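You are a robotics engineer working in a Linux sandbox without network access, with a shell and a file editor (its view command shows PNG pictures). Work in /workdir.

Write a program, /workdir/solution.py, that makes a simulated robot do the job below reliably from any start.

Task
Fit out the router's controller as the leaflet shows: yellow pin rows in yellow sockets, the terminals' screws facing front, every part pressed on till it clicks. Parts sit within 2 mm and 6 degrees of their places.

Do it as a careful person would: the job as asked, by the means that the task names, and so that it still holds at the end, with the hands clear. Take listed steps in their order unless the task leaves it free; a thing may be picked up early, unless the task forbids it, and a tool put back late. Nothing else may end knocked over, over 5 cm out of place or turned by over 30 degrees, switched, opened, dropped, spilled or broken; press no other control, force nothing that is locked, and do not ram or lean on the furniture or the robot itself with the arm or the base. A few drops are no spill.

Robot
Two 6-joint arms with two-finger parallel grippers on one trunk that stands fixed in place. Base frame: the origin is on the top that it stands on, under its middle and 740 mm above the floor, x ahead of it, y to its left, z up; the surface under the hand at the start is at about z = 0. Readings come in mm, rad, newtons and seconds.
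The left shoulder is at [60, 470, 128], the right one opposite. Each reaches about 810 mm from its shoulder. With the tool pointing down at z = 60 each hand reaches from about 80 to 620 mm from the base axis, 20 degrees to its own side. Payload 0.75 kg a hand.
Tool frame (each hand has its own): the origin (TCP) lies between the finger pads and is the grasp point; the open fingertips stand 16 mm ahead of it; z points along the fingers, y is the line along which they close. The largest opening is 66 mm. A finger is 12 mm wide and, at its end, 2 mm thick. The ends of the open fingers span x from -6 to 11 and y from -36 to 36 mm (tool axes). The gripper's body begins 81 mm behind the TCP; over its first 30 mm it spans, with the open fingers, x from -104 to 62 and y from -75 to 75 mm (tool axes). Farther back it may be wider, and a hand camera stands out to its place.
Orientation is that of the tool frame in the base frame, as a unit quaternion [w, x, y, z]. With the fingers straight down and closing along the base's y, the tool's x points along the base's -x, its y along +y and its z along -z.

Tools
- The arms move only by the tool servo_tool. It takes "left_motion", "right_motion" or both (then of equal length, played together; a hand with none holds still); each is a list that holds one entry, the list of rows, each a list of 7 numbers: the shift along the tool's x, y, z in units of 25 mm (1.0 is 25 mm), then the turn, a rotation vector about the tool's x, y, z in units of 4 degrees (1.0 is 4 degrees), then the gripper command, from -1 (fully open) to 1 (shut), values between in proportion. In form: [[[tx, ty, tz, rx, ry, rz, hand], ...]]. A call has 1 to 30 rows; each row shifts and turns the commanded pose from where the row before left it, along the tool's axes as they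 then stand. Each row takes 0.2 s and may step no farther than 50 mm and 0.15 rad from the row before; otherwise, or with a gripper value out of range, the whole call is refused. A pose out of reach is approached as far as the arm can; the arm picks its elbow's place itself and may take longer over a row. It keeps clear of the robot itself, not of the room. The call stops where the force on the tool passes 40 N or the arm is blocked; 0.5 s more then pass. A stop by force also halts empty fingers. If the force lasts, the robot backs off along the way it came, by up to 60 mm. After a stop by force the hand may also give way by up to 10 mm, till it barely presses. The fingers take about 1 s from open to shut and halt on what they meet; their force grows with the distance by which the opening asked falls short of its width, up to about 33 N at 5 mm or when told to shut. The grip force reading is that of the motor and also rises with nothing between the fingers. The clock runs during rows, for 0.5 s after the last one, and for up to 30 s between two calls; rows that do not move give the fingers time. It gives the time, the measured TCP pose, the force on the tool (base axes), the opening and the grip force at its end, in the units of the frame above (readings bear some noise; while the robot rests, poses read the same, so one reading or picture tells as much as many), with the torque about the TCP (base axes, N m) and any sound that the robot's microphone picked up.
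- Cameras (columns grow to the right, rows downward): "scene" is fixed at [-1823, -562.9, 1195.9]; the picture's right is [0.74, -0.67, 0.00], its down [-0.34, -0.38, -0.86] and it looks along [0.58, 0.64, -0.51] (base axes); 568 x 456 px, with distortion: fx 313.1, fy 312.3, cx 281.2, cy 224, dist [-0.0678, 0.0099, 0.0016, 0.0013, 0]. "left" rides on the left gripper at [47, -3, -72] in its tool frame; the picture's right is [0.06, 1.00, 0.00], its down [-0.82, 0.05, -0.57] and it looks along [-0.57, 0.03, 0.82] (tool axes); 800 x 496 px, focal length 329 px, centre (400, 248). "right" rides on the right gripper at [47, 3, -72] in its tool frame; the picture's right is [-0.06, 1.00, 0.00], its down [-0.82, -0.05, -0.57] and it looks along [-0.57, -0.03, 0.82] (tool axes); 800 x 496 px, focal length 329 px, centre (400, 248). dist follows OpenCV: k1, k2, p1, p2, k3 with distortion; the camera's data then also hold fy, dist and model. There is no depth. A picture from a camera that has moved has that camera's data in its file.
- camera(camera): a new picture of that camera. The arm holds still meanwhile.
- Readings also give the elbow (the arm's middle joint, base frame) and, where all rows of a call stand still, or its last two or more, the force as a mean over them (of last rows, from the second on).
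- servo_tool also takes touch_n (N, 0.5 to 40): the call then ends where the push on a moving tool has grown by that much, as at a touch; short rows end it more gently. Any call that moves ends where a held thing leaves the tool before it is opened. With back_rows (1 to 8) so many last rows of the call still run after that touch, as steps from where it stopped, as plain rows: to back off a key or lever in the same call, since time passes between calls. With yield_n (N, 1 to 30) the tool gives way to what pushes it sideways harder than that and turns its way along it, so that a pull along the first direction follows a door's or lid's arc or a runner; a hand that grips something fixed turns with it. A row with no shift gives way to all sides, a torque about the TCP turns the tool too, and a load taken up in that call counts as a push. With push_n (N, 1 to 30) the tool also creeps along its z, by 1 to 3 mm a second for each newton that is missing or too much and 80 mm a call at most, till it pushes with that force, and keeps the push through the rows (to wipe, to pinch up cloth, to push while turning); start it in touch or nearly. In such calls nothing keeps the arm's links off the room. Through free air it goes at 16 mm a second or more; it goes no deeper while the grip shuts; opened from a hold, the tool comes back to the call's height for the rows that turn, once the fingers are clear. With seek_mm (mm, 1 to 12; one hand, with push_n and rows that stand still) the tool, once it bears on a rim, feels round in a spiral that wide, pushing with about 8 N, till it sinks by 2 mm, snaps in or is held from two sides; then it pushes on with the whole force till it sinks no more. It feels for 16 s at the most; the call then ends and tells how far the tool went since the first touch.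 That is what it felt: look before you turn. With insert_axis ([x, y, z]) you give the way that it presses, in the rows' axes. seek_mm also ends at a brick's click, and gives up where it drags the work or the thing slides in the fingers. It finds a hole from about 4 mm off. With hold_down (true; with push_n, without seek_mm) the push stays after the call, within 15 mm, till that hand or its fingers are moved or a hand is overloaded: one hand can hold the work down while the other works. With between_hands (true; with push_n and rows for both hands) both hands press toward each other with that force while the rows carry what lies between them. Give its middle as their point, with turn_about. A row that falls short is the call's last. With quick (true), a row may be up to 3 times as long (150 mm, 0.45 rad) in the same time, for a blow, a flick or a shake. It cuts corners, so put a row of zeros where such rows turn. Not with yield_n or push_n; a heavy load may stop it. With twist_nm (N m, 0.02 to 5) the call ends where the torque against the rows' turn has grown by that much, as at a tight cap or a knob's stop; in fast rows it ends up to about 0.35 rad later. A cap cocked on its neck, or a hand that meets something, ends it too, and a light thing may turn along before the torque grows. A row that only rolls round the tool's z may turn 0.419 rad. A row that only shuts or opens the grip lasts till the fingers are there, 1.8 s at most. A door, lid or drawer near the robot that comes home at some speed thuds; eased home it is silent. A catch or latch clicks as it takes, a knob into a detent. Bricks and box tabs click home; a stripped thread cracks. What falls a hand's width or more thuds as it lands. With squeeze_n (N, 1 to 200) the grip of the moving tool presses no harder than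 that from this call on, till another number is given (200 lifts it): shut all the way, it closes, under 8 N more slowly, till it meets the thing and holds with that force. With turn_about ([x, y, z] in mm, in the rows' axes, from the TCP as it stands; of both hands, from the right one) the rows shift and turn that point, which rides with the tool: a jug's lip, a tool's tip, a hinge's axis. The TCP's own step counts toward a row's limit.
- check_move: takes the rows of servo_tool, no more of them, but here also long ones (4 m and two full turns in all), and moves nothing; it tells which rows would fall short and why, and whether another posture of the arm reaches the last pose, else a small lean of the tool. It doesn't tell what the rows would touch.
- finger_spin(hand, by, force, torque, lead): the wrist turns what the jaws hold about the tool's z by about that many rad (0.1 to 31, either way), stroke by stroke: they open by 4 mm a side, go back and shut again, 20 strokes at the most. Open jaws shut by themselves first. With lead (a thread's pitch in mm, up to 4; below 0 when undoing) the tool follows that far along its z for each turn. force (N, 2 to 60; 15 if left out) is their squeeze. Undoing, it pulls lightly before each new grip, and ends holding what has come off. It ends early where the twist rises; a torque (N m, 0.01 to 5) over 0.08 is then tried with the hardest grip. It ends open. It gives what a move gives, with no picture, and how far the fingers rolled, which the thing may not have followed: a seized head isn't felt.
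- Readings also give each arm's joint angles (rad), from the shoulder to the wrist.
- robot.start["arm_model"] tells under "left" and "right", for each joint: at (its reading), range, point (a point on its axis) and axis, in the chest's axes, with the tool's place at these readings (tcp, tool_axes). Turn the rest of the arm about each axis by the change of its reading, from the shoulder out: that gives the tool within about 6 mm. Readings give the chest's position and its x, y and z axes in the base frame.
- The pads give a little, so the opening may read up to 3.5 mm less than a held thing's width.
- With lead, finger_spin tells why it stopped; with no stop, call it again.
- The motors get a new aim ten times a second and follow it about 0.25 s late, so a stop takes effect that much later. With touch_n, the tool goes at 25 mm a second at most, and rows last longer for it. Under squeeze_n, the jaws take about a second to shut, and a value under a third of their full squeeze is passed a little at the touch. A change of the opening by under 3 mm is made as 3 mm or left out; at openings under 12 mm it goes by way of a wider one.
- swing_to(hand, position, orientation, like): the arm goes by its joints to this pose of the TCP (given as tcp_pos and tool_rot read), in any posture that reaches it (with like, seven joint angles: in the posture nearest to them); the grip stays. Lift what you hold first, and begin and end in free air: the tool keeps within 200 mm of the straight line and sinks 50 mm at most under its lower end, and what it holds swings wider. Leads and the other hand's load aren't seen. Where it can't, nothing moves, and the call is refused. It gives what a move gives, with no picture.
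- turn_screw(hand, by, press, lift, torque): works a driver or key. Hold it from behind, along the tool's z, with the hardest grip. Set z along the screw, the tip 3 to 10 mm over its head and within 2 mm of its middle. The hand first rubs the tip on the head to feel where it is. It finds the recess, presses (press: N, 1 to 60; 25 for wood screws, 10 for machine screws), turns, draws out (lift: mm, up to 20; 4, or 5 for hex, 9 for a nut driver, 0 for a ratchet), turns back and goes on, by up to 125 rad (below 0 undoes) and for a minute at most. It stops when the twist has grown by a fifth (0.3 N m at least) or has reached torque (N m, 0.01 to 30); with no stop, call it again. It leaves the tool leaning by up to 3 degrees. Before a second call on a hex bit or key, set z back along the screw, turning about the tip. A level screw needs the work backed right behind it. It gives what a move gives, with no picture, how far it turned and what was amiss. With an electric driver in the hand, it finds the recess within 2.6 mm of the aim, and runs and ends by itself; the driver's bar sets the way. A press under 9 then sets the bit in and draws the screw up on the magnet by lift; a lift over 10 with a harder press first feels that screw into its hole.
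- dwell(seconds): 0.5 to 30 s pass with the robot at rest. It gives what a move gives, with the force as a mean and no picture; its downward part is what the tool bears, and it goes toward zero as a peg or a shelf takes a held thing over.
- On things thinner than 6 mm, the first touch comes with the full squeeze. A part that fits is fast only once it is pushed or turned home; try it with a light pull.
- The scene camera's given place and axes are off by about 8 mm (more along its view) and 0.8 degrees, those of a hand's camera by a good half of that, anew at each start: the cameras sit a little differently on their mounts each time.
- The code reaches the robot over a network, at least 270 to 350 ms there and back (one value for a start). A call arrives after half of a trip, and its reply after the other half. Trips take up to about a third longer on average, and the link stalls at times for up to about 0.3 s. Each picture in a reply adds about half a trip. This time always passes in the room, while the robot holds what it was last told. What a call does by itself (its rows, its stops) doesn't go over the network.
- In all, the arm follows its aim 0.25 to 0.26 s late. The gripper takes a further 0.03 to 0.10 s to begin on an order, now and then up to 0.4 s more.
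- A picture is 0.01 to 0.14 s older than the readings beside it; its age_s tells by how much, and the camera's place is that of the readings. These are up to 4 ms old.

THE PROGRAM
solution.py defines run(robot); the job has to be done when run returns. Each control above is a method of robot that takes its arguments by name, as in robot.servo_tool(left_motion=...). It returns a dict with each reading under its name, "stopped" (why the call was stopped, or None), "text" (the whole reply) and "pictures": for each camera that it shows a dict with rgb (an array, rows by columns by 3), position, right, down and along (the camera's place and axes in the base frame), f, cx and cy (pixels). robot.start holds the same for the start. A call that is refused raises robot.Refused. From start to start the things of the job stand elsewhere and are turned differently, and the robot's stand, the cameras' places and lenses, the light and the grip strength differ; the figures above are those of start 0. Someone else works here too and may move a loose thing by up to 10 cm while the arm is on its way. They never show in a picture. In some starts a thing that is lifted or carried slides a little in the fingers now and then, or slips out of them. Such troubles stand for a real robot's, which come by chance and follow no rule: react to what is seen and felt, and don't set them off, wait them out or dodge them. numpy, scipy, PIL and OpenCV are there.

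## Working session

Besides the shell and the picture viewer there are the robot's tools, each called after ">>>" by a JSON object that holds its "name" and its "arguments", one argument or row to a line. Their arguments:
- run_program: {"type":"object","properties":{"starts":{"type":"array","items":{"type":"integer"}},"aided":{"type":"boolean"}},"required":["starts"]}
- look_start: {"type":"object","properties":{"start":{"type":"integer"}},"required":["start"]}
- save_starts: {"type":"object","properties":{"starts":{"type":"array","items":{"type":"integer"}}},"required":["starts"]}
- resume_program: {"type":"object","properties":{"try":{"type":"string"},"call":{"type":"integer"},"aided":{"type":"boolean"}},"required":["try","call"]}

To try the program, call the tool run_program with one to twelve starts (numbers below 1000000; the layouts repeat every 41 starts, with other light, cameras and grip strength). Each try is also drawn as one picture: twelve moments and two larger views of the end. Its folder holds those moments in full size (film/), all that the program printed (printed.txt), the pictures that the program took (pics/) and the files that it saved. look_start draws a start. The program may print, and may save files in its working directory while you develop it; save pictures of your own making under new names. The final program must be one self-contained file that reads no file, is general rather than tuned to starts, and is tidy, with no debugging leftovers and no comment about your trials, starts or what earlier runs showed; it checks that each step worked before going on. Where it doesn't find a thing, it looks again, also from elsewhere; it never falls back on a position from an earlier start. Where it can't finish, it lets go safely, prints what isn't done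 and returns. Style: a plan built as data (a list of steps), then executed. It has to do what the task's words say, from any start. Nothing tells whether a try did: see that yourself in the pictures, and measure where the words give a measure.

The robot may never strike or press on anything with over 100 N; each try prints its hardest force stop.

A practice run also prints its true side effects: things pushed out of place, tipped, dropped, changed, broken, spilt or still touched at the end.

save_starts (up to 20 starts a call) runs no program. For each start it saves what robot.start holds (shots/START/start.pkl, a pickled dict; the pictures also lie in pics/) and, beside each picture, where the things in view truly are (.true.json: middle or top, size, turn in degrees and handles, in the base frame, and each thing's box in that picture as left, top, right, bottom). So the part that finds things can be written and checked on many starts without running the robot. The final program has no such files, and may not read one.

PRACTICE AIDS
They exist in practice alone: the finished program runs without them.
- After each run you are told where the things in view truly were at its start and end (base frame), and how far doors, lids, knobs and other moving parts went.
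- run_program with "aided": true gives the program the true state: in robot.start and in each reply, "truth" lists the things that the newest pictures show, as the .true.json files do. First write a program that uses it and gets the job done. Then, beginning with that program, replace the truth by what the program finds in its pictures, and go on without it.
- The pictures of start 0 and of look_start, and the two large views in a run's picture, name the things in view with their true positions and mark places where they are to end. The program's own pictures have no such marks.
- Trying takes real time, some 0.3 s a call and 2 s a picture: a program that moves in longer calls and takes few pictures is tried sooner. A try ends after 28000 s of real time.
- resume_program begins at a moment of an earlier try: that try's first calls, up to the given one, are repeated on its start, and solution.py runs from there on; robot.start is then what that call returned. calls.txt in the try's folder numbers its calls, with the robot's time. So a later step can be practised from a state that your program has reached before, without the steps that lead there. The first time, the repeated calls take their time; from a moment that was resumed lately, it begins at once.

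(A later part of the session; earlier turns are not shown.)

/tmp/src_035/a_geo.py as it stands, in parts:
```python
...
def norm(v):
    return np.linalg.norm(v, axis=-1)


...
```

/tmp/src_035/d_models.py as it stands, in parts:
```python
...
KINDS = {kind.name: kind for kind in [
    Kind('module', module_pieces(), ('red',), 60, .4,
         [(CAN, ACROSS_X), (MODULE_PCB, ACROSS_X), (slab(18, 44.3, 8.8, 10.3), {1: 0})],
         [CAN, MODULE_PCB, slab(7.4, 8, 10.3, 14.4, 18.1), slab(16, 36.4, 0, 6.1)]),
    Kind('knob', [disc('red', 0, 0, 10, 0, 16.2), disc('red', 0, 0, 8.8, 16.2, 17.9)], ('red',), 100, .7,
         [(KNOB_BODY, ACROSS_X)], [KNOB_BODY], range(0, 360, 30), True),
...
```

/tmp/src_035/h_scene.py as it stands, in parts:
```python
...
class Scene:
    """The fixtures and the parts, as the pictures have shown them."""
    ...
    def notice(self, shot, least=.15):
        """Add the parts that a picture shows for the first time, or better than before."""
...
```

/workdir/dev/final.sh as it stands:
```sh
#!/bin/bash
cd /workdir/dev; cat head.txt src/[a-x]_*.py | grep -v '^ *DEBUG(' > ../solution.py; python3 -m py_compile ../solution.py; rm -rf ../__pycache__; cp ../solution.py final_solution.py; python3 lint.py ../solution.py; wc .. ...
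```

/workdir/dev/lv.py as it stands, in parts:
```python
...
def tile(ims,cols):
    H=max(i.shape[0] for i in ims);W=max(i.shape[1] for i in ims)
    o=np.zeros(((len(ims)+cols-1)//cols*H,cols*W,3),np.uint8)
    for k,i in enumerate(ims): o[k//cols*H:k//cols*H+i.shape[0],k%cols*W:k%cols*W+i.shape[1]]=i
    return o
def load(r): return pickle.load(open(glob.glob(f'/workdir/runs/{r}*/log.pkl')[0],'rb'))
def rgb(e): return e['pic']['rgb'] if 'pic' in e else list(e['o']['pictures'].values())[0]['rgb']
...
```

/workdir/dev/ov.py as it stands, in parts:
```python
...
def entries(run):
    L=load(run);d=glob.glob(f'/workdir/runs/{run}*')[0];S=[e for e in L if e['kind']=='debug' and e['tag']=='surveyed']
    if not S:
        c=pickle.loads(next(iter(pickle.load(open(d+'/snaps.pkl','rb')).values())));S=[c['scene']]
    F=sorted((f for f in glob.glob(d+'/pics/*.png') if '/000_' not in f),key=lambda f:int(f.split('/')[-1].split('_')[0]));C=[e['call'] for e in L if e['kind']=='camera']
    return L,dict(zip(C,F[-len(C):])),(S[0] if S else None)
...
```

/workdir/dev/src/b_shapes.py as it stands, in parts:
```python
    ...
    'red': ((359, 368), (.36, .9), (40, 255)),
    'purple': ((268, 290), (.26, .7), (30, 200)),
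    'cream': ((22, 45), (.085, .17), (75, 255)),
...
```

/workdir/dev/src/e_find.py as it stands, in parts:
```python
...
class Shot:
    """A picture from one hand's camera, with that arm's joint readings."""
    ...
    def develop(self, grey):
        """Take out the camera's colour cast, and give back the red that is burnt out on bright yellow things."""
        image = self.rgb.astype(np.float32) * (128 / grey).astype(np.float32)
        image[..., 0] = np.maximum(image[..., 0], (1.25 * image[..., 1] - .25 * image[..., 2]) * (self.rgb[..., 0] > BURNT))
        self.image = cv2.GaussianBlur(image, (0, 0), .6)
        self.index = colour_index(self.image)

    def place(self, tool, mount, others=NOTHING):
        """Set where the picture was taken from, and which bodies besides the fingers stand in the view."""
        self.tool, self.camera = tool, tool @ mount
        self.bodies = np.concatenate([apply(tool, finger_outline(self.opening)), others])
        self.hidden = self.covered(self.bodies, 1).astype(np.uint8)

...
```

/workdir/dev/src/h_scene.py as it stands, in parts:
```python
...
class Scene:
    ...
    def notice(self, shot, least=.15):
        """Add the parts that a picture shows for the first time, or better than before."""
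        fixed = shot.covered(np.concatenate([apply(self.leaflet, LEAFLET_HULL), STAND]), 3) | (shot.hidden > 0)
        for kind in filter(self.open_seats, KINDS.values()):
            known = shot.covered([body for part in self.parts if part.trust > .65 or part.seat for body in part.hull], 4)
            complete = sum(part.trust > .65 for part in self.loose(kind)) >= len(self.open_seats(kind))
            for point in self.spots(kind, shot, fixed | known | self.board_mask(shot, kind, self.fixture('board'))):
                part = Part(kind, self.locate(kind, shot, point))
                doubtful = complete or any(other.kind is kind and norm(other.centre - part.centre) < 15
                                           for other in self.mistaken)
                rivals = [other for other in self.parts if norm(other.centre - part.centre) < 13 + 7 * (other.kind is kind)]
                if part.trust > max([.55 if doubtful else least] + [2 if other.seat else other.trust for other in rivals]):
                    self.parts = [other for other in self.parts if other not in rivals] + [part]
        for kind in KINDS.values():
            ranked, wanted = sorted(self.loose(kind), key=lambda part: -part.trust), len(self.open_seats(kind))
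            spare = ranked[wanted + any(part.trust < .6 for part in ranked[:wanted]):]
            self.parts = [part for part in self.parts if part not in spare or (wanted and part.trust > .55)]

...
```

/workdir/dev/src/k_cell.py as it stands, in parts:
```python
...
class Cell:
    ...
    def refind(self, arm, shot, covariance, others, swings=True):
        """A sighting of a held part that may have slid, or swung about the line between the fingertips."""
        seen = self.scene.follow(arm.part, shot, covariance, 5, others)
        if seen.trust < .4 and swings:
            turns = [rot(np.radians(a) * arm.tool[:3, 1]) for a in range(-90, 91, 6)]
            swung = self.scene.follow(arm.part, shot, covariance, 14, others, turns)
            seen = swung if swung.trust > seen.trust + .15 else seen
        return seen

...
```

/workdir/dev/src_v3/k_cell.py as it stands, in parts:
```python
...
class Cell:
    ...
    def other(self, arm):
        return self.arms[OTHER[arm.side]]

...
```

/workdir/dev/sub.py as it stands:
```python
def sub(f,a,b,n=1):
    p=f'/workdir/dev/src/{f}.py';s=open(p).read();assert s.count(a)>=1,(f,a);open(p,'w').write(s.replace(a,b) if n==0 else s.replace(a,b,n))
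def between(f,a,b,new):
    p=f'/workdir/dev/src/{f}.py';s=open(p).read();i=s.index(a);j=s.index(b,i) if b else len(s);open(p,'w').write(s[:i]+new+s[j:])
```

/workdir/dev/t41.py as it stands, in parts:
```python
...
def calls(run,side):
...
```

View /tmp/v/o.png

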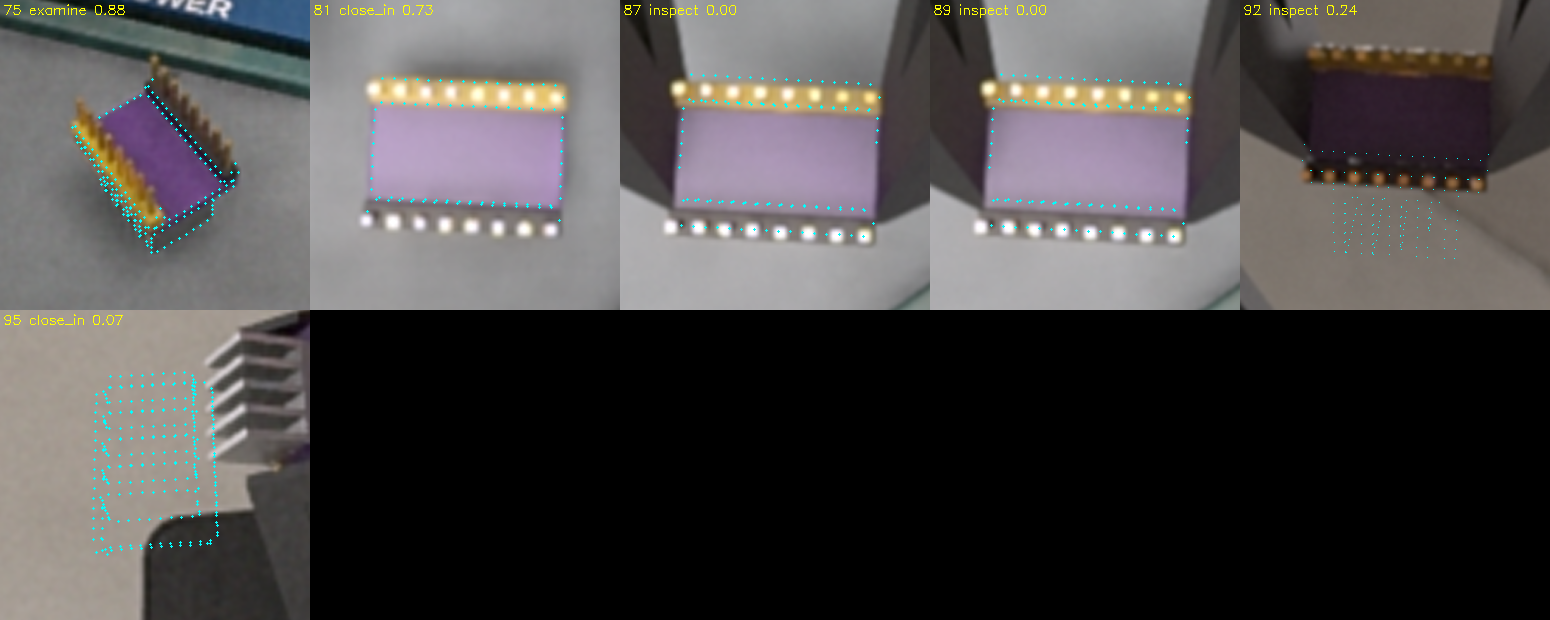

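```bash
cd /workdir/dev; export OMP_NUM_THREADS=1 OPENBLAS_NUM_THREADS=1; cat > ed_tmp.py <<'E'
from sub import *
sub('k_cell','''swung.trust > seen.trust + .15 else''','''swung.trust > max(seen.trust + .15, .3) else''')
sub('b_shapes',"'purple': ((268, 290), (.26, .7), (30, 200))","'purple': ((268, 290), (.2, .7), (25, 215))")
sub('h_scene','''                if part.trust > max([.55 if doubtful else least] + [2 if other.seat else other.trust for other in rivals]):
''','''                claims = [2 if other.seat else other.trust + .15 * (other.trust > .7) for other in rivals]
                if part.trust > max([.55 if doubtful else least] + claims):
''')
E
python3 ed_tmp.py
cat > t97.py <<'E'
# replay the surveys offline and compare the parts found with the truths
from ov import *
for run in sys.argv[1:]:
    L,d,S=entries(run);sc=Scene();sc.mounts,sc.greys=S['mounts'],S['greys'];sc.calibration.terms=S['terms'];sc.calibration.marks=S['marks'];sc.leaflet=S['leaflet']
    E=[e for e in L if e['kind']=='debug' and e['tag']=='survey'];T={}
    for e in E:
        s=Shot(e['side'],e['q'],e['opening'],cv2.imread(d[e['call']])[::-1,::-1,::-1]);s.develop(S['greys'][e['side']]);sc.place(s);sc.notice(s)
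        for t in [x for x in L if x['kind']=='camera' and x['call']==e['call']][0]['o'].get('truth',[]):
            if any(k in t['name'] for k in KINDS): T[t['name'],tuple(t['centre'])]=1
    hit=lambda p,n,c:p.kind.name in n and norm(p.centre-c)<16
    print(run,len(T),'missed',[n for n,c in T if not any(hit(p,n,np.array(c)) for p in sc.parts)],'false',[(p.kind.name,round(p.trust,2)) for p in sc.parts if not any(hit(p,n,np.array(c)) for n,c in T)],'min %.2f mean %.2f'%(min(p.trust for p in sc.parts),np.mean([p.trust for p in sc.parts])),flush=True)
E
(python3 t97.py 039_start{62,66,83,85,86,87} 036_start23 > /tmp/a.txt 2>&1 & python3 t97.py 038_start{61,63,64,65} 034_start{52,53,56} > /tmp/b.txt 2>&1; wait); cat /tmp/a.txt /tmp/b.txt; ./final.sh
```

```text
039_start62 13 missed [] false [] min 0.67 mean 0.84
039_start66 13 missed [] false [] min 0.71 mean 0.86
039_start83 13 missed [] false [] min 0.68 mean 0.79
039_start85 13 missed [] false [('driver', np.float64(0.55))] min 0.55 mean 0.81
039_start86 13 missed [] false [] min 0.75 mean 0.84
039_start87 13 missed [] false [] min 0.66 mean 0.80
036_start23 13 missed [] false [] min 0.71 mean 0.81
038_start61 13 missed [] false [] min 0.72 mean 0.83
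038_start63 13 missed [] false [] min 0.68 mean 0.82
038_start64 13 missed [] false [] min 0.65 mean 0.81
038_start65 13 missed [] false [] min 0.68 mean 0.83
034_start52 13 missed [] false [('module', np.float64(0.41))] min 0.41 mean 0.76
034_start53 13 missed [] false [] min 0.65 mean 0.82
034_start56 13 missed [] false [] min 0.66 mean 0.83
twice MERIT
twice MATERIAL
  2289  14429 115375 ../solution.py
```

>>> {"name": "run_program", "arguments": {
  "starts": [26,27,28,29,30,31]
}}

```text
start 26: the program ran to its end; ended at 1324 s after 584 calls; force stops 0; side effects: none; picture: runs/040_start26/film.png
truly, at the start (base frame, mm): stepper driver middle [290.0, -11.0, 17.0], turned 167.0 degrees; stepper driver middle [393.0, -69.0, 11.0], turned -97.0 degrees; relay middle [293.0, -99.0, 18.0], turned 157.0 degrees; motor terminal middle [372.0, 182.0, 21.0], turned -70.0 degrees; motor terminal middle [354.0, 132.0, 21.0], turned -101.0 degrees; motor terminal middle [302.0, 151.0, 21.0], turned -56.0 degrees; power terminal middle [293.0, 107.0, 16.0], turned -140.0 degrees; cover middle [261.0, -368.0, 8.0], turned 35.0 degrees; fan middle [440.0, 42.0, 14.0], turned -28.0 degrees; speed knob middle [402.0, -203.0, 9.0], turned -141.0 degrees; controller leaflet middle [599.0, -112.0, 133.0], turned -85.0 degrees
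truly, at the end (base frame, mm): motor terminal middle [267.0, -26.0, 22.0], turned -89.0 degrees; motor terminal middle [267.0, -70.0, 22.0], turned -90.0 degrees; power terminal middle [267.0, -116.0, 22.0], turned -90.0 degrees; cover middle [333.0, -50.0, 50.0], turned -90.0 degrees; fan middle [333.0, -50.0, 59.0], turned -89.0 degrees; speed knob middle [312.0, -124.0, 55.0], turned 139.0 degrees; rest button middle [275.0, -608.0, 21.0], turned -90.0 degrees; stop pin middle [330.0, -608.0, 26.0], turned -90.0 degrees; heel post middle [385.0, -630.0, 31.0], turned -90.0 degrees; rest button middle [275.0, -660.0, 21.0], turned -90.0 degrees; stop pin middle [330.0, -660.0, 26.0], turned -90.0 degrees; heel post middle [385.0, -690.0, 31.0], turned -90.0 degrees; rest button middle [275.0, -712.0, 21.0], turned -90.0 degrees; stop pin middle [330.0, -712.0, 26.0], turned -90.0 degrees; controller leaflet middle [599.0, -112.0, 133.0], turned -85.0 degrees
Done: look the table over.
Done: fit the stepper drivers.
Done: fit the processor module.
Done: fit the relay.
Done: fit the fuse.
Done: fit the motor terminals.
Done: fit the power terminal.
Done: check the parts on the board.
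Done: fit the cover.
Backing off: the left arm was held up.
The fan has slipped out of the fingers.
Done: fit the fan.
Done: fit the speed knob.

start 27: the program ran to its end; ended at 1926 s after 804 calls; force stops 21, the hardest at 61 N; side effects: none; picture: runs/040_start27/film.png
truly, at the start (base frame, mm): stepper driver middle [373.0, 122.0, 17.0], turned -40.0 degrees; stepper driver middle [331.0, -70.0, 17.0], turned -112.0 degrees; stepper driver middle [335.0, 16.0, 17.0], turned -74.0 degrees; relay middle [288.0, -3.0, 18.0], turned 27.0 degrees; fuse middle [323.0, 96.0, 12.0], turned 98.0 degrees; motor terminal middle [312.0, 212.0, 21.0], turned -52.0 degrees; motor terminal middle [353.0, 167.0, 16.0], turned -26.0 degrees; motor terminal middle [309.0, 135.0, 21.0], turned -104.0 degrees; cover middle [108.0, -153.0, 8.0], turned -94.0 degrees; fan middle [331.0, -215.0, 14.0], turned -80.0 degrees; speed knob middle [376.0, -392.0, 9.0], turned -21.0 degrees; controller leaflet middle [593.0, 38.0, 133.0], turned -97.0 degrees
truly, at the end (base frame, mm): processor module middle [312.0, -41.0, 21.0], turned -89.0 degrees; relay middle [312.0, 16.0, 24.0], turned 90.0 degrees; fuse middle [312.0, -92.0, 21.0], turned -88.0 degrees; motor terminal middle [267.0, -70.0, 22.0], turned -90.0 degrees; motor terminal middle [267.0, -26.0, 22.0], turned -89.0 degrees; motor terminal middle [267.0, 18.0, 22.0], turned -90.0 degrees; power terminal middle [267.0, -116.0, 22.0], turned -89.0 degrees; cover middle [333.0, -50.0, 50.0], turned -90.0 degrees; fan middle [333.0, -50.0, 59.0], turned -90.0 degrees; speed knob middle [312.0, -124.0, 55.0], turned -41.0 degrees; rest button middle [275.0, -608.0, 21.0], turned -90.0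 degrees; stop pin middle [330.0, -608.0, 26.0], turned -90.0 degrees; rest button middle [275.0, -660.0, 21.0], turned -90.0 degrees; stop pin middle [330.0, -660.0, 26.0], turned -90.0 degrees; heel post middle [385.0, -690.0, 31.0], turned -90.0 degrees; rest button middle [275.0, -712.0, 21.0], turned -90.0 degrees
Done: look the table over.
Backing off: the fuse is not as expected.
Backing off: the fuse is not as expected.
Backing off: the grip on the fuse is not right.
Backing off: the fuse is not as expected.
Backing off: the grip on the fuse is not right.
Backing off: the left arm was held up.
The fuse has slipped out of the fingers.
Backing off: the left arm was held up.
Backing off: the left arm was held up.
While backing off, the left arm was held up.
Backing off: the left arm was held up.
The fuse has slipped out of the fingers.
Backing off: the left arm was held up.
While backing off, the left arm was held up.
Backing off: the left arm was held up.
Backing off: the left arm was held up.
While backing off, the left arm was held up.
Backing off: the left arm was held up.
While backing off, the left arm was held up.
Backing off: the left arm was held up.
While backing off, the left arm was held up.
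Backing off: the left arm was held up.
While backing off, the left arm was held up.
Backing off: the left arm was held up.
Backing off: the left arm was held up.
Backing off: the left arm was held up.
Backing off: the left arm was held up.
Backing off: the left arm was held up.
Backing off: the left arm was held up.
While backing off, the left arm was held up.
Backing off: the grip on the driver is not right.
Backing off: the hands cannot meet.
Done: fit the stepper drivers.
Done: fit the processor module.
Done: fit the relay.
Done: fit the fuse.
Done: fit the motor terminals.
Done: fit the power terminal.
Done: check the parts on the board.
Done: fit the cover.
Done: fit the fan.
Done: fit the speed knob.

start 28: the program ran to its end; ended at 1439 s after 619 calls; force stops 0; side effects: none; picture: runs/040_start28/film.png
truly, at the start (base frame, mm): stepper driver middle [382.0, 344.0, 11.0], turned -34.0 degrees; stepper driver middle [300.0, -72.0, 17.0], turned 72.0 degrees; motor terminal middle [273.0, 228.0, 21.0], turned -113.0 degrees; motor terminal middle [310.0, 195.0, 21.0], turned -91.0 degrees; cover middle [227.0, -231.0, 8.0], turned 176.0 degrees; fan middle [140.0, 45.0, 14.0], turned -140.0 degrees; speed knob middle [372.0, -224.0, 9.0], turned 11.0 degrees; heel post middle [335.0, -580.0, 31.0], turned -90.0 degrees; heel post middle [335.0, -640.0, 31.0], turned -90.0 degrees; controller leaflet middle [527.0, -54.0, 133.0], turned -96.0 degrees; clamping leaflet middle [534.0, -860.0, 133.0], turned -90.0 degrees
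truly, at the end (base frame, mm): processor module middle [262.0, 9.0, 20.0], turned -90.0 degrees; motor terminal middle [217.0, 24.0, 22.0], turned -90.0 degrees; motor terminal middle [217.0, -20.0, 22.0], turned -89.0 degrees; power terminal middle [217.0, -66.0, 22.0], turned -90.0 degrees; cover middle [283.0, 0.0, 50.0], turned -90.0 degrees; fan middle [283.0, 0.0, 60.0], turned 0.0 degrees; speed knob middle [262.0, -74.0, 55.0], turned -29.0 degrees; stop pin middle [280.0, -558.0, 26.0], turned -90.0 degrees; rest button middle [225.0, -558.0, 21.0], turned -90.0 degrees; heel post middle [335.0, -580.0, 31.0], turned -90.0 degrees; stop pin middle [280.0, -610.0, 26.0], turned -90.0 degrees; rest button middle [225.0, -610.0, 21.0], turned -90.0 degrees; heel post middle [335.0, -640.0, 31.0], turned -90.0 degrees; stop pin middle [280.0, -662.0, 26.0], turned -90.0 degrees; rest button middle [225.0, -662.0, 21.0], turned -90.0 degrees
Done: look the table over.
Backing off: the driver is not in the hand as expected.
The driver has slipped out of the fingers.
Backing off: the right arm was held up.
The driver has slipped out of the fingers.
Backing off: the grip on the driver is not right.
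Done: fit the stepper drivers.
Done: fit the processor module.
Done: fit the relay.
Done: fit the fuse.
Done: fit the motor terminals.
Done: fit the power terminal.
Done: check the parts on the board.
Done: fit the cover.
Done: fit the fan.
Done: fit the speed knob.

start 29: the program ran to its end; ended at 1884 s after 896 calls; force stops 4, the hardest at 45 N; side effects: none; picture: runs/040_start29/film.png
truly, at the start (base frame, mm): stepper driver middle [372.0, 117.0, 17.0], turned -36.0 degrees; stepper driver middle [281.0, 129.0, 17.0], turned -94.0 degrees; stepper driver middle [214.0, 14.0, 11.0], turned 52.0 degrees; processor module middle [481.0, 307.0, 8.0], turned 141.0 degrees; fuse middle [247.0, -13.0, 8.0], turned -35.0 degrees; motor terminal middle [310.0, 324.0, 21.0], turned -61.0 degrees; motor terminal middle [313.0, 245.0, 21.0], turned -106.0 degrees; motor terminal middle [263.0, 252.0, 21.0], turned -87.0 degrees; power terminal middle [248.0, 198.0, 16.0], turned 0.0 degrees; cover middle [183.0, -288.0, 8.0], turned -157.0 degrees; fan middle [172.0, 145.0, 14.0], turned -88.0 degrees; heel post middle [385.0, -530.0, 31.0], turned -90.0 degrees; heel post middle [385.0, -590.0, 31.0], turned -90.0 degrees; stop pin middle [330.0, -612.0, 26.0], turned -90.0 degrees; clamping leaflet middle [584.0, -810.0, 133.0], turned -90.0 degrees
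truly, at the end (base frame, mm): fuse middle [312.0, 9.0, 22.0], turned 92.0 degrees; motor terminal middle [267.0, 74.0, 22.0], turned -89.0 degrees; motor terminal middle [267.0, 30.0, 22.0], turned -90.0 degrees; power terminal middle [267.0, -16.0, 22.0], turned -90.0 degrees; cover middle [333.0, 50.0, 50.0], turned -90.0 degrees; fan middle [333.0, 50.0, 60.0], turned -180.0 degrees; speed knob middle [312.0, -24.0, 55.0], turned -11.0 degrees; rest button middle [275.0, -508.0, 21.0], turned -90.0 degrees; stop pin middle [330.0, -508.0, 26.0], turned -90.0 degrees; heel post middle [385.0, -530.0, 31.0], turned -90.0 degrees; rest button middle [275.0, -560.0, 21.0], turned -90.0 degrees; stop pin middle [330.0, -560.0, 26.0], turned -90.0 degrees; heel post middle [385.0, -590.0, 31.0], turned -90.0 degrees; rest button middle [275.0, -612.0, 21.0], turned -90.0 degrees; stop pin middle [330.0, -612.0, 26.0], turned -90.0 degrees
Done: look the table over.
Done: fit the stepper drivers.
Done: fit the processor module.
Done: fit the relay.
Backing off: the fuse is not as expected.
Backing off: the fuse is not where it was.
Backing off: the grip on the fuse is not right.
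Backing off: the fuse is not as expected.
Done: fit the fuse.
Backing off: the motor terminal is not where it was.
Done: fit the motor terminals.
Done: fit the power terminal.
Done: check the parts on the board.
Done: fit the cover.
Done: fit the fan.
Done: fit the speed knob.

start 30: the program ran to its end; ended at 1399 s after 598 calls; force stops 0; side effects: none; picture: runs/040_start30/film.png
truly, at the start (base frame, mm): stepper driver middle [370.0, 143.0, 17.0], turned -153.0 degrees; stepper driver middle [439.0, 252.0, 11.0], turned 79.0 degrees; stepper driver middle [441.0, 197.0, 11.0], turned 158.0 degrees; processor module middle [245.0, 75.0, 10.0], turned -157.0 degrees; fuse middle [329.0, -168.0, 4.0], turned -119.0 degrees; motor terminal middle [309.0, 149.0, 21.0], turned -71.0 degrees; motor terminal middle [280.0, 225.0, 21.0], turned -110.0 degrees; motor terminal middle [267.0, 131.0, 21.0], turned -85.0 degrees; power terminal middle [308.0, -9.0, 16.0], turned 85.0 degrees; cover middle [246.0, -390.0, 8.0], turned -65.0 degrees; fan middle [410.0, -149.0, 14.0], turned -26.0 degrees; controller leaflet middle [563.0, -50.0, 133.0], turned -91.0 degrees
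truly, at the end (base frame, mm): relay middle [312.0, 16.0, 24.0], turned 92.0 degrees; motor terminal middle [267.0, -70.0, 22.0], turned -90.0 degrees; motor terminal middle [267.0, 18.0, 22.0], turned -90.0 degrees; motor terminal middle [267.0, -26.0, 22.0], turned -89.0 degrees; power terminal middle [267.0, -116.0, 22.0], turned -89.0 degrees; cover middle [333.0, -50.0, 50.0], turned -90.0 degrees; fan middle [333.0, -50.0, 59.0], turned -90.0 degrees; speed knob middle [312.0, -124.0, 55.0], turned -44.0 degrees; rest button middle [275.0, -608.0, 21.0], turned -90.0 degrees; stop pin middle [330.0, -608.0, 26.0], turned -90.0 degrees; heel post middle [385.0, -630.0, 31.0], turned -90.0 degrees; rest button middle [275.0, -660.0, 21.0], turned -90.0 degrees; stop pin middle [330.0, -660.0, 26.0], turned -90.0 degrees; heel post middle [385.0, -690.0, 31.0], turned -90.0 degrees; rest button middle [275.0, -712.0, 21.0], turned -90.0 degrees; stop pin middle [330.0, -712.0, 26.0], turned -90.0 degrees
Done: look the table over.
Done: fit the stepper drivers.
Done: fit the processor module.
Done: fit the relay.
Done: fit the fuse.
Done: fit the motor terminals.
Done: fit the power terminal.
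Done: check the parts on the board.
Done: fit the cover.
Done: fit the fan.
Done: fit the speed knob.

start 31: the program ran to its end; ended at 1588 s after 658 calls; force stops 1, the hardest at 40 N; side effects: none; picture: runs/040_start31/film.png
truly, at the start (base frame, mm): stepper driver middle [416.0, -26.0, 11.0], turned -48.0 degrees; stepper driver middle [362.0, 12.0, 11.0], turned -111.0 degrees; processor module middle [284.0, -58.0, 19.0], turned -22.0 degrees; motor terminal middle [320.0, 153.0, 21.0], turned -119.0 degrees; motor terminal middle [254.0, 90.0, 21.0], turned -87.0 degrees; motor terminal middle [326.0, 99.0, 21.0], turned -122.0 degrees; cover middle [305.0, -363.0, 8.0], turned -130.0 degrees; fan middle [399.0, -186.0, 14.0], turned 100.0 degrees; controller leaflet middle [551.0, -156.0, 133.0], turned -92.0 degrees
truly, at the end (base frame, mm): stepper driver middle [301.0, -146.0, 23.0], turned -89.0 degrees; processor module middle [262.0, -91.0, 20.0], turned -89.0 degrees; relay middle [262.0, -34.0, 24.0], turned 91.0 degrees; motor terminal middle [217.0, -120.0, 22.0], turned -90.0 degrees; motor terminal middle [217.0, -32.0, 22.0], turned -89.0 degrees; motor terminal middle [217.0, -76.0, 22.0], turned -89.0 degrees; power terminal middle [217.0, -166.0, 22.0], turned -89.0 degrees; cover middle [283.0, -100.0, 50.0], turned -90.0 degrees; fan middle [283.0, -100.0, 59.0], turned 90.0 degrees; speed knob middle [262.0, -174.0, 55.0], turned -95.0 degrees; stop pin middle [280.0, -658.0, 26.0], turned -90.0 degrees; rest button middle [225.0, -658.0, 21.0], turned -90.0 degrees; heel post middle [335.0, -680.0, 31.0], turned -90.0 degrees; controller leaflet middle [551.0, -156.0, 133.0], turned -92.0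 degrees; stop pin middle [280.0, -710.0, 26.0], turned -90.0 degrees; rest button middle [225.0, -710.0, 21.0], turned -90.0 degrees
Done: look the table over.
Backing off: the right arm was held up.
While backing off, the right arm was held up.
Backing off: the right arm was held up.
The module has slipped out of the fingers.
Backing off: the driver is not as expected.
Done: fit the stepper drivers.
Backing off: the module is not where it was.
Done: fit the processor module.
Done: fit the relay.
Done: fit the fuse.
Done: fit the motor terminals.
Done: fit the power terminal.
Done: check the parts on the board.
Done: fit the cover.
Done: fit the fan.
Backing off: the knob is not where it was.
Done: fit the speed knob.
```

```bash
cd /workdir/dev; cat > t98.py <<'E'
# t98.py run from to : contact sheet of the try's own pictures between two calls
import sys,glob,cv2,numpy as np
from lv import tile
d='/workdir/runs/'+sys.argv[1];a,b=map(int,sys.argv[2:4]);cols=int(sys.argv[4]) if len(sys.argv)>4 else 5
C=[l.split() for l in open(d+'/calls.txt')];C=[(int(c[0]),c[1]) for c in C if c[3]=='camera']
F=sorted((f for f in glob.glob(d+'/pics/*.png') if '/000_' not in f),key=lambda f:int(f.split('/')[-1].split('_')[0]))[-len(C):]
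ims=[]
for (c,t),f in zip(C,F):
    if a<=c<=b:
        w=1560//cols;im=cv2.resize(cv2.imread(f)[::-1,::-1][60:460,150:650],(w,w*4//5),interpolation=cv2.INTER_AREA);cv2.putText(im,f'{c} {f.split("_")[-1][0]}',(4,16),0,.55,(0,255,255),2);ims.append(im)
cv2.imwrite('/tmp/v/o.png',tile(ims,cols));print(len(ims))
E
python3 t98.py 040_start27 27 175 7; awk '$1>=85 && $1<=190 {printf "%s:%s ", $1, substr($4,1,2)}' ../runs/040_start27/calls.txt
```

```text
31
85:se 86:se 87:se 88:se 89:sw 90:se 91:ca 92:se 93:ca 94:se 95:ca 96:se 97:se 98:se 99:se 100:se 101:sw 102:ca 103:se 104:se 105:se 106:sw 107:se 108:se 109:se 110:se 111:sw 112:se 113:se 114:ca 115:se 116:se 117:ca 118:se 119:ca 120:se 121:se 122:se 123:se 124:se 125:sw 126:se 127:se 128:se 129:sw 130:ca 131:se 132:se 133:se 134:sw 135:se 136:se 137:se 138:sw 139:se 140:se 141:se 142:sw 143:se 144:se 145:se 146:sw 147:se 148:se 149:se 150:sw 151:ca 152:se 153:se 154:se 155:sw 156:ca 157:se 158:se 159:se 160:sw 161:ca 162:se 163:se 164:se 165:sw 166:ca 167:se 168:se 169:se 170:sw 171:ca 172:se 173:se 174:se 175:sw 176:se 177:se 178:se 179:se 180:se 181:se 182:se 183:ca 184:se 185:ca 186:se 187:ca 188:se 189:se 190:se 
```

View /tmp/v/o.png

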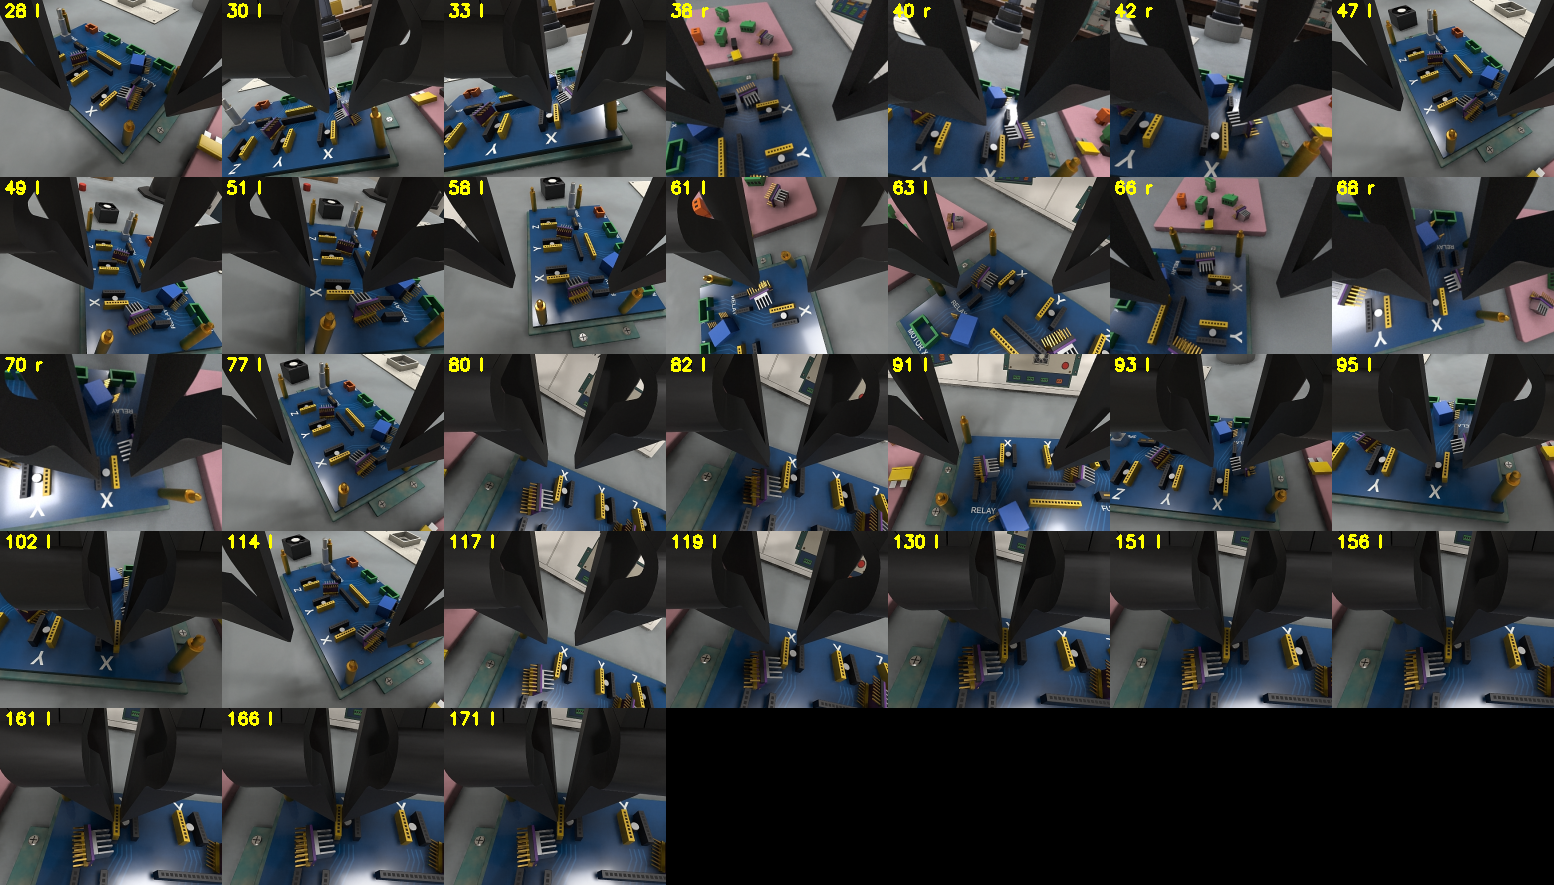

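```bash
cd /workdir/dev; wc -l src/*.py; cat src/h_scene.py
```

```text
   129 src/a_geo.py
   226 src/b_shapes.py
   163 src/c_vision.py
   141 src/d_models.py
    76 src/e_find.py
    94 src/f_search.py
    77 src/g_calibration.py
   219 src/h_scene.py
   171 src/i_arm.py
   396 src/j_planner.py
   259 src/k_cell.py
   323 src/l_job.py
    17 src/m_plan.py
    15 src/x_run.py
  2306 total


# ---------------------------------------------------------------- what lies on the table

PLATES = {'board': (BOARD, 'board', (124, 190), 10, range(-12, 13, 4)),
          'mat': (MAT, 'mat', (170, 190), 10, range(-12, 13, 4)),
          'cover': (KINDS['cover'].shape, 'cream', (88, 196), 3, range(0, 180, 5))}
BOARD_HULL = np.concatenate([BOARD.corners[:-20],
                             [block(*slab(12.2, 24.4, 10, 18.6, y)) + [-50, 0, 0] for y in (68, 24, -20, -66)]])
LEAFLET_HULL = np.array([[[x, y, z] for z, xs in ((0, (0, 193)), (266, (134, 140)))
                          for x in xs for y in (-211, 211)]], float)


class Part:
    """One of the kit's parts. socket is the seating that it was last let go at; seat is set once it is home."""

    def __init__(self, kind, sighting=None):
        self.kind, self.facing = kind, 0.
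        self.socket = self.seat = None
        self.failures, self.passes, self.tamps, self.tried = 0, 0, 0, []
        self.T = self.found_at = self.distance = self.trust = None
        if sighting:
            self.update(sighting)

    def update(self, sighting):
        self.T, self.distance, self.trust = sighting.T, sighting.distance, sighting.trust

    def face(self, shot):
        """Weigh up on which side a terminal's screws show, and turn its pose round if they are on the other."""
        shape, turned = self.kind.shape, self.T @ pose(rz(180))
        pixels, colours, area = patch(shape, self.T, shot)
        bare = SUITS[MATERIAL[self.kind.colours[0]], colours]
        for sign, T in ((1, self.T), (-1, turned)):
            screws = (painted(shape, T, shot, pixels) == MATERIAL['screw']) & (colours >= 0)
            self.facing += sign * area * (.7 - bare[screws]).sum() / 20
        if self.facing < 0:
            self.T, self.facing = turned, -self.facing

    def doubt(self, side, grasp):
        """What speaks against a grasp because much the same one has been tried on this part before."""
        return 1.5 * sum(side == other and gap(T, grasp.T)[1] < 20 for other, T in self.tried)

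    @property
    def centre(self):
        return apply(self.T, self.kind.shape.middle)

    @property
    def hull(self):
        return apply(self.T, self.kind.hull)


class Scene:
    """The fixtures and the parts, as the pictures have shown them."""

    def __init__(self):
        self.calibration = Calibration()
        self.mounts, self.greys, self.parts, self.mistaken = {}, {}, [], []
        self.leaflet = None

    def fixture(self, name):
        return self.calibration.mark(name) if name in self.calibration.marks else None

    def goal(self, seating):
        return self.fixture('board') @ seating.seat.T @ seating.twin

    def obstacles(self, *without):
        bodies = [apply(T, hull) for T, hull in ((self.fixture('board'), BOARD_HULL), (self.fixture('mat'), MAT.corners),
                                                 (self.leaflet, LEAFLET_HULL)) if T is not None]
        return np.concatenate([NOTHING] + bodies + [part.hull for part in self.parts if part not in without])

    def ground(self, point):
        for name, half in (('board', (62, 95)), ('mat', (85, 95))):
            T = self.fixture(name)
            if T is not None and (np.abs(apply(inv(T), point)[:2]) < half).all():
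                return 10.
        return 0.

    def place(self, shot, others=NOTHING):
        shot.place(self.calibration.tool(shot.side, shot.q), self.mounts[shot.side], others)

    def sight(self, name, shot, T, covariance, reaches):
        """Fit a flat thing to a picture and, if it is borne out, let it improve the calibration."""
        shape = PLATES[name][0]
        others = np.concatenate([NOTHING] + [part.hull for part in self.parts if part.kind.shape is not shape])
        turns = (0, 180) if name == 'cover' else (0,)
        fits = [shot.fit(shape, T @ pose(rz(a)), covariance, reaches, others) for a in turns]
        T, covariance, edges = max(fits, key=lambda found: found[2])
        if edges < .5 or np.trace(covariance[:3, :3]) > 2:
            return None
        self.calibration.note(name, shape, shot, T, covariance)
        return T

    def calibrate(self, shots):
        """Find board, mat and cover in the pictures and fit the arms' errors to them."""
        self.calibration.sightings.clear()
        for shot in shots:
            self.place(shot)
            for name, (_, colour, size, height, turns) in PLATES.items():
                T, score = find_plate([shot], SUITS[MATERIAL[colour]], size, height, turns)
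                if score > (.55 if name == 'cover' else .3):
                    self.sight(name, shot, T, spread(15, 3), (12, 12, 9, 7, 5, 3, 2, 2))
        for _ in range(2):
            self.calibration.solve(6)
            self.calibration.sightings.clear()
            for shot in shots:
                self.place(shot)
                for name in list(self.calibration.marks):
                    self.sight(name, shot, self.fixture(name), spread(8, 2), (9, 6, 4, 3, 2, 2))
        self.calibration.solve(4)
        for shot in shots:
            self.place(shot)

    def find_leaflet(self, shots):
        """The leaflet's foot looks like the wall's, so the best line at each distance is tried and the outline decides."""
        paper = np.maximum(SUITS[MATERIAL['cream']], 1 - GROUND)
        found = []
        for near in np.arange(self.fixture('board')[0, 3] + 70, 640, 45):
            T, score = find_plate(shots, paper, (36, 420), 0, range(-24, 25, 2), near, near + 45)
            T = T @ shift(-18) @ SHEET_LEAN
            for reach in (9, 6, 4):
                for shot in shots:
                    T = shot.fit(SHEET, T, spread([3, 3, .1], [.03, .03, .8]), (reach,))[0]
            edges = [shot.fit(SHEET, T, spread(4, 1), (8, 5, 3, 2))[2] for shot in shots]
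            found.append((np.mean(np.sort(edges)[-3:]) + .3 * score, T @ inv(SHEET_LEAN)))
        self.leaflet = max(found, key=lambda pair: pair[0])[1]

    def rest(self, kind, T, shot):
        """Slide a pose along the line of sight till the part lies on what is under it, and level it if it nearly is."""
        middle = kind.shape.middle
        if kind.stands or norm(lean(T)) < .25:
            T = nudge(T, np.r_[0, 0, 0, lean(T)], apply(T, middle))
        ray = apply(T, middle) - shot.camera[:3, 3]
        lowest = apply(T, kind.hull)[..., 2].min()
        raised, low = (shift(*(ray * (height - lowest) / min(ray[2], -20))) @ T for height in (10, 0))
        return raised if self.ground(apply(raised, middle)) else low

    def locate(self, kind, shot, centre, former=None, effort=1):
        """Search a picture for a part's pose near a point; with more effort, also around the runners-up."""
        shape, found = kind.shape, []

        def weigh(starts):
            for T in starts:
                seen = Sighting(kind, shot, self.rest(kind, T, shot), spread(3, 2 if kind.stands else 7), T)
                seen.score *= 1 - .15 * np.clip((np.degrees(norm(lean(seen.T))) - 12) / 8, 0, 1) - .04 * (seen.T[2, 2] < -.9)
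                found.append(seen)
            return max(found, key=lambda seen: seen.score)

        starts = [] if former is None else [former]
        if kind.stands:
            best = weigh(starts + sweep(shape, shot, centre, STANDING, 16, 24 if kind.name == 'cover' else 12, 5))
            return weigh([best.T, best.T @ pose(rz(180))])
        best = weigh(starts + sweep(shape, shot, centre, FLAT, 14, 12, 6)
                     + sweep(shape, shot, centre, LEANING, 14, 12, 1 + 2 * effort))
        tried = []
        for _ in range(effort):
            fresh = [seen for seen in found if all(gap(seen.T, T)[1] > 12 for T in tried)]
            if not fresh or (tried and best.trust > .7):
                break
            tried.append(max(fresh, key=lambda seen: seen.score).T)
            best = weigh(sweep(shape, shot, apply(tried[-1], shape.middle), NEARBY @ tried[-1][:3, :3], 4, 17, 3))
        return best

    def spots(self, kind, shot, masked):
        """Where patches of a part's colours lie that nothing known accounts for."""
        mask = np.isin(LIKELIEST[shot.index], [MATERIAL[colour] for colour in kind.colours]) & ~masked
        count, labels = cv2.connectedComponents(cv2.dilate(mask.astype(np.uint8), np.ones((5, 5), np.uint8)))
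        areas, us, vs = (np.bincount(labels[mask], weights, count) for weights in (None, columns, rows))
        found = []
        for i in np.flatnonzero(areas > 12):
            pixel = np.array([us[i], vs[i]]) / areas[i]
            point = shot.ground(pixel, self.ground(shot.ground(pixel, 20)) + (14 if kind.stands else 9))
            far = norm(point - shot.camera[:3, 3])
            size = areas[i] * (far / FOCAL) ** 2
            if kind.area < size < 5 * kind.shape.radius ** 2 and -40 < point[0] < 660 and abs(point[1]) < 500 and far < 520:
                found.append(point)
        return found

    def board_mask(self, shot, kind, board):
        """The pixels where the board itself has a part's colours."""
        alike = {'black': list(COLOURS), 'green': ['teal'], 'red': ['orange']}.get(kind.colours[0], [])
        alike += ['gold', 'yellow', 'orange'] * bool({'yellow', 'orange'} & set(kind.colours)) + list(kind.colours)
        pieces = np.isin(BOARD.material[:-1], [MATERIAL[m] for m in alike])
        pieces &= (BOARD.half[:, 0] < 25) | (kind.colours[0] == 'black')
        return shot.covered(apply(board, BOARD.corners[pieces]), 4)

    def loose(self, kind=None):
        return [part for part in self.parts if not part.seat and kind in (None, part.kind)]

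    def open_seats(self, kind):
        return [seat for seat in SEATS if seat.kind is kind and all(part.seat is not seat for part in self.parts)]

    def notice(self, shot, least=.15):
        """Add the parts that a picture shows for the first time, or better than before."""
        fixed = shot.covered(np.concatenate([apply(self.leaflet, LEAFLET_HULL), STAND]), 3) | (shot.hidden > 0)
        for kind in filter(self.open_seats, KINDS.values()):
            known = shot.covered([body for part in self.parts if part.trust > .65 or part.seat for body in part.hull], 4)
            complete = sum(part.trust > .65 for part in self.loose(kind)) >= len(self.open_seats(kind))
            for point in self.spots(kind, shot, fixed | known | self.board_mask(shot, kind, self.fixture('board'))):
                part = Part(kind, self.locate(kind, shot, point))
                doubtful = complete or any(other.kind is kind and norm(other.centre - part.centre) < 15
                                           for other in self.mistaken)
                rivals = [other for other in self.parts if norm(other.centre - part.centre) < 13 + 7 * (other.kind is kind)]
                claims = [2 if other.seat else other.trust + .15 * (other.trust > .7) for other in rivals]
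                if part.trust > max([.55 if doubtful else least] + claims):
                    self.parts = [other for other in self.parts if other not in rivals] + [part]
        for kind in KINDS.values():
            ranked, wanted = sorted(self.loose(kind), key=lambda part: -part.trust), len(self.open_seats(kind))
            spare = ranked[wanted + any(part.trust < .6 for part in ranked[:wanted]):]
            self.parts = [part for part in self.parts if part not in spare or (wanted and part.trust > .55)]

    def follow(self, part, shot, covariance, span, others=NOTHING, turns=(EYE,)):
        """A fresh sighting of a part that is near where it was thought to be, perhaps after one of some turns."""
        shape, cells = part.kind.shape, 26 if part.kind.name == 'cover' else 17
        found = [Sighting(part.kind, shot, part.T, covariance, None, others)]
        for T in sweep(shape, shot, part.centre, [R @ part.T[:3, :3] for R in turns], span, cells, min(len(turns), 3)):
            moved = apply(shift(*apply(T, shape.middle) - part.centre), others)
            found.append(Sighting(part.kind, shot, part.T if len(turns) == 1 else T, covariance, T, moved))
        return max(found, key=lambda seen: seen.score)
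```

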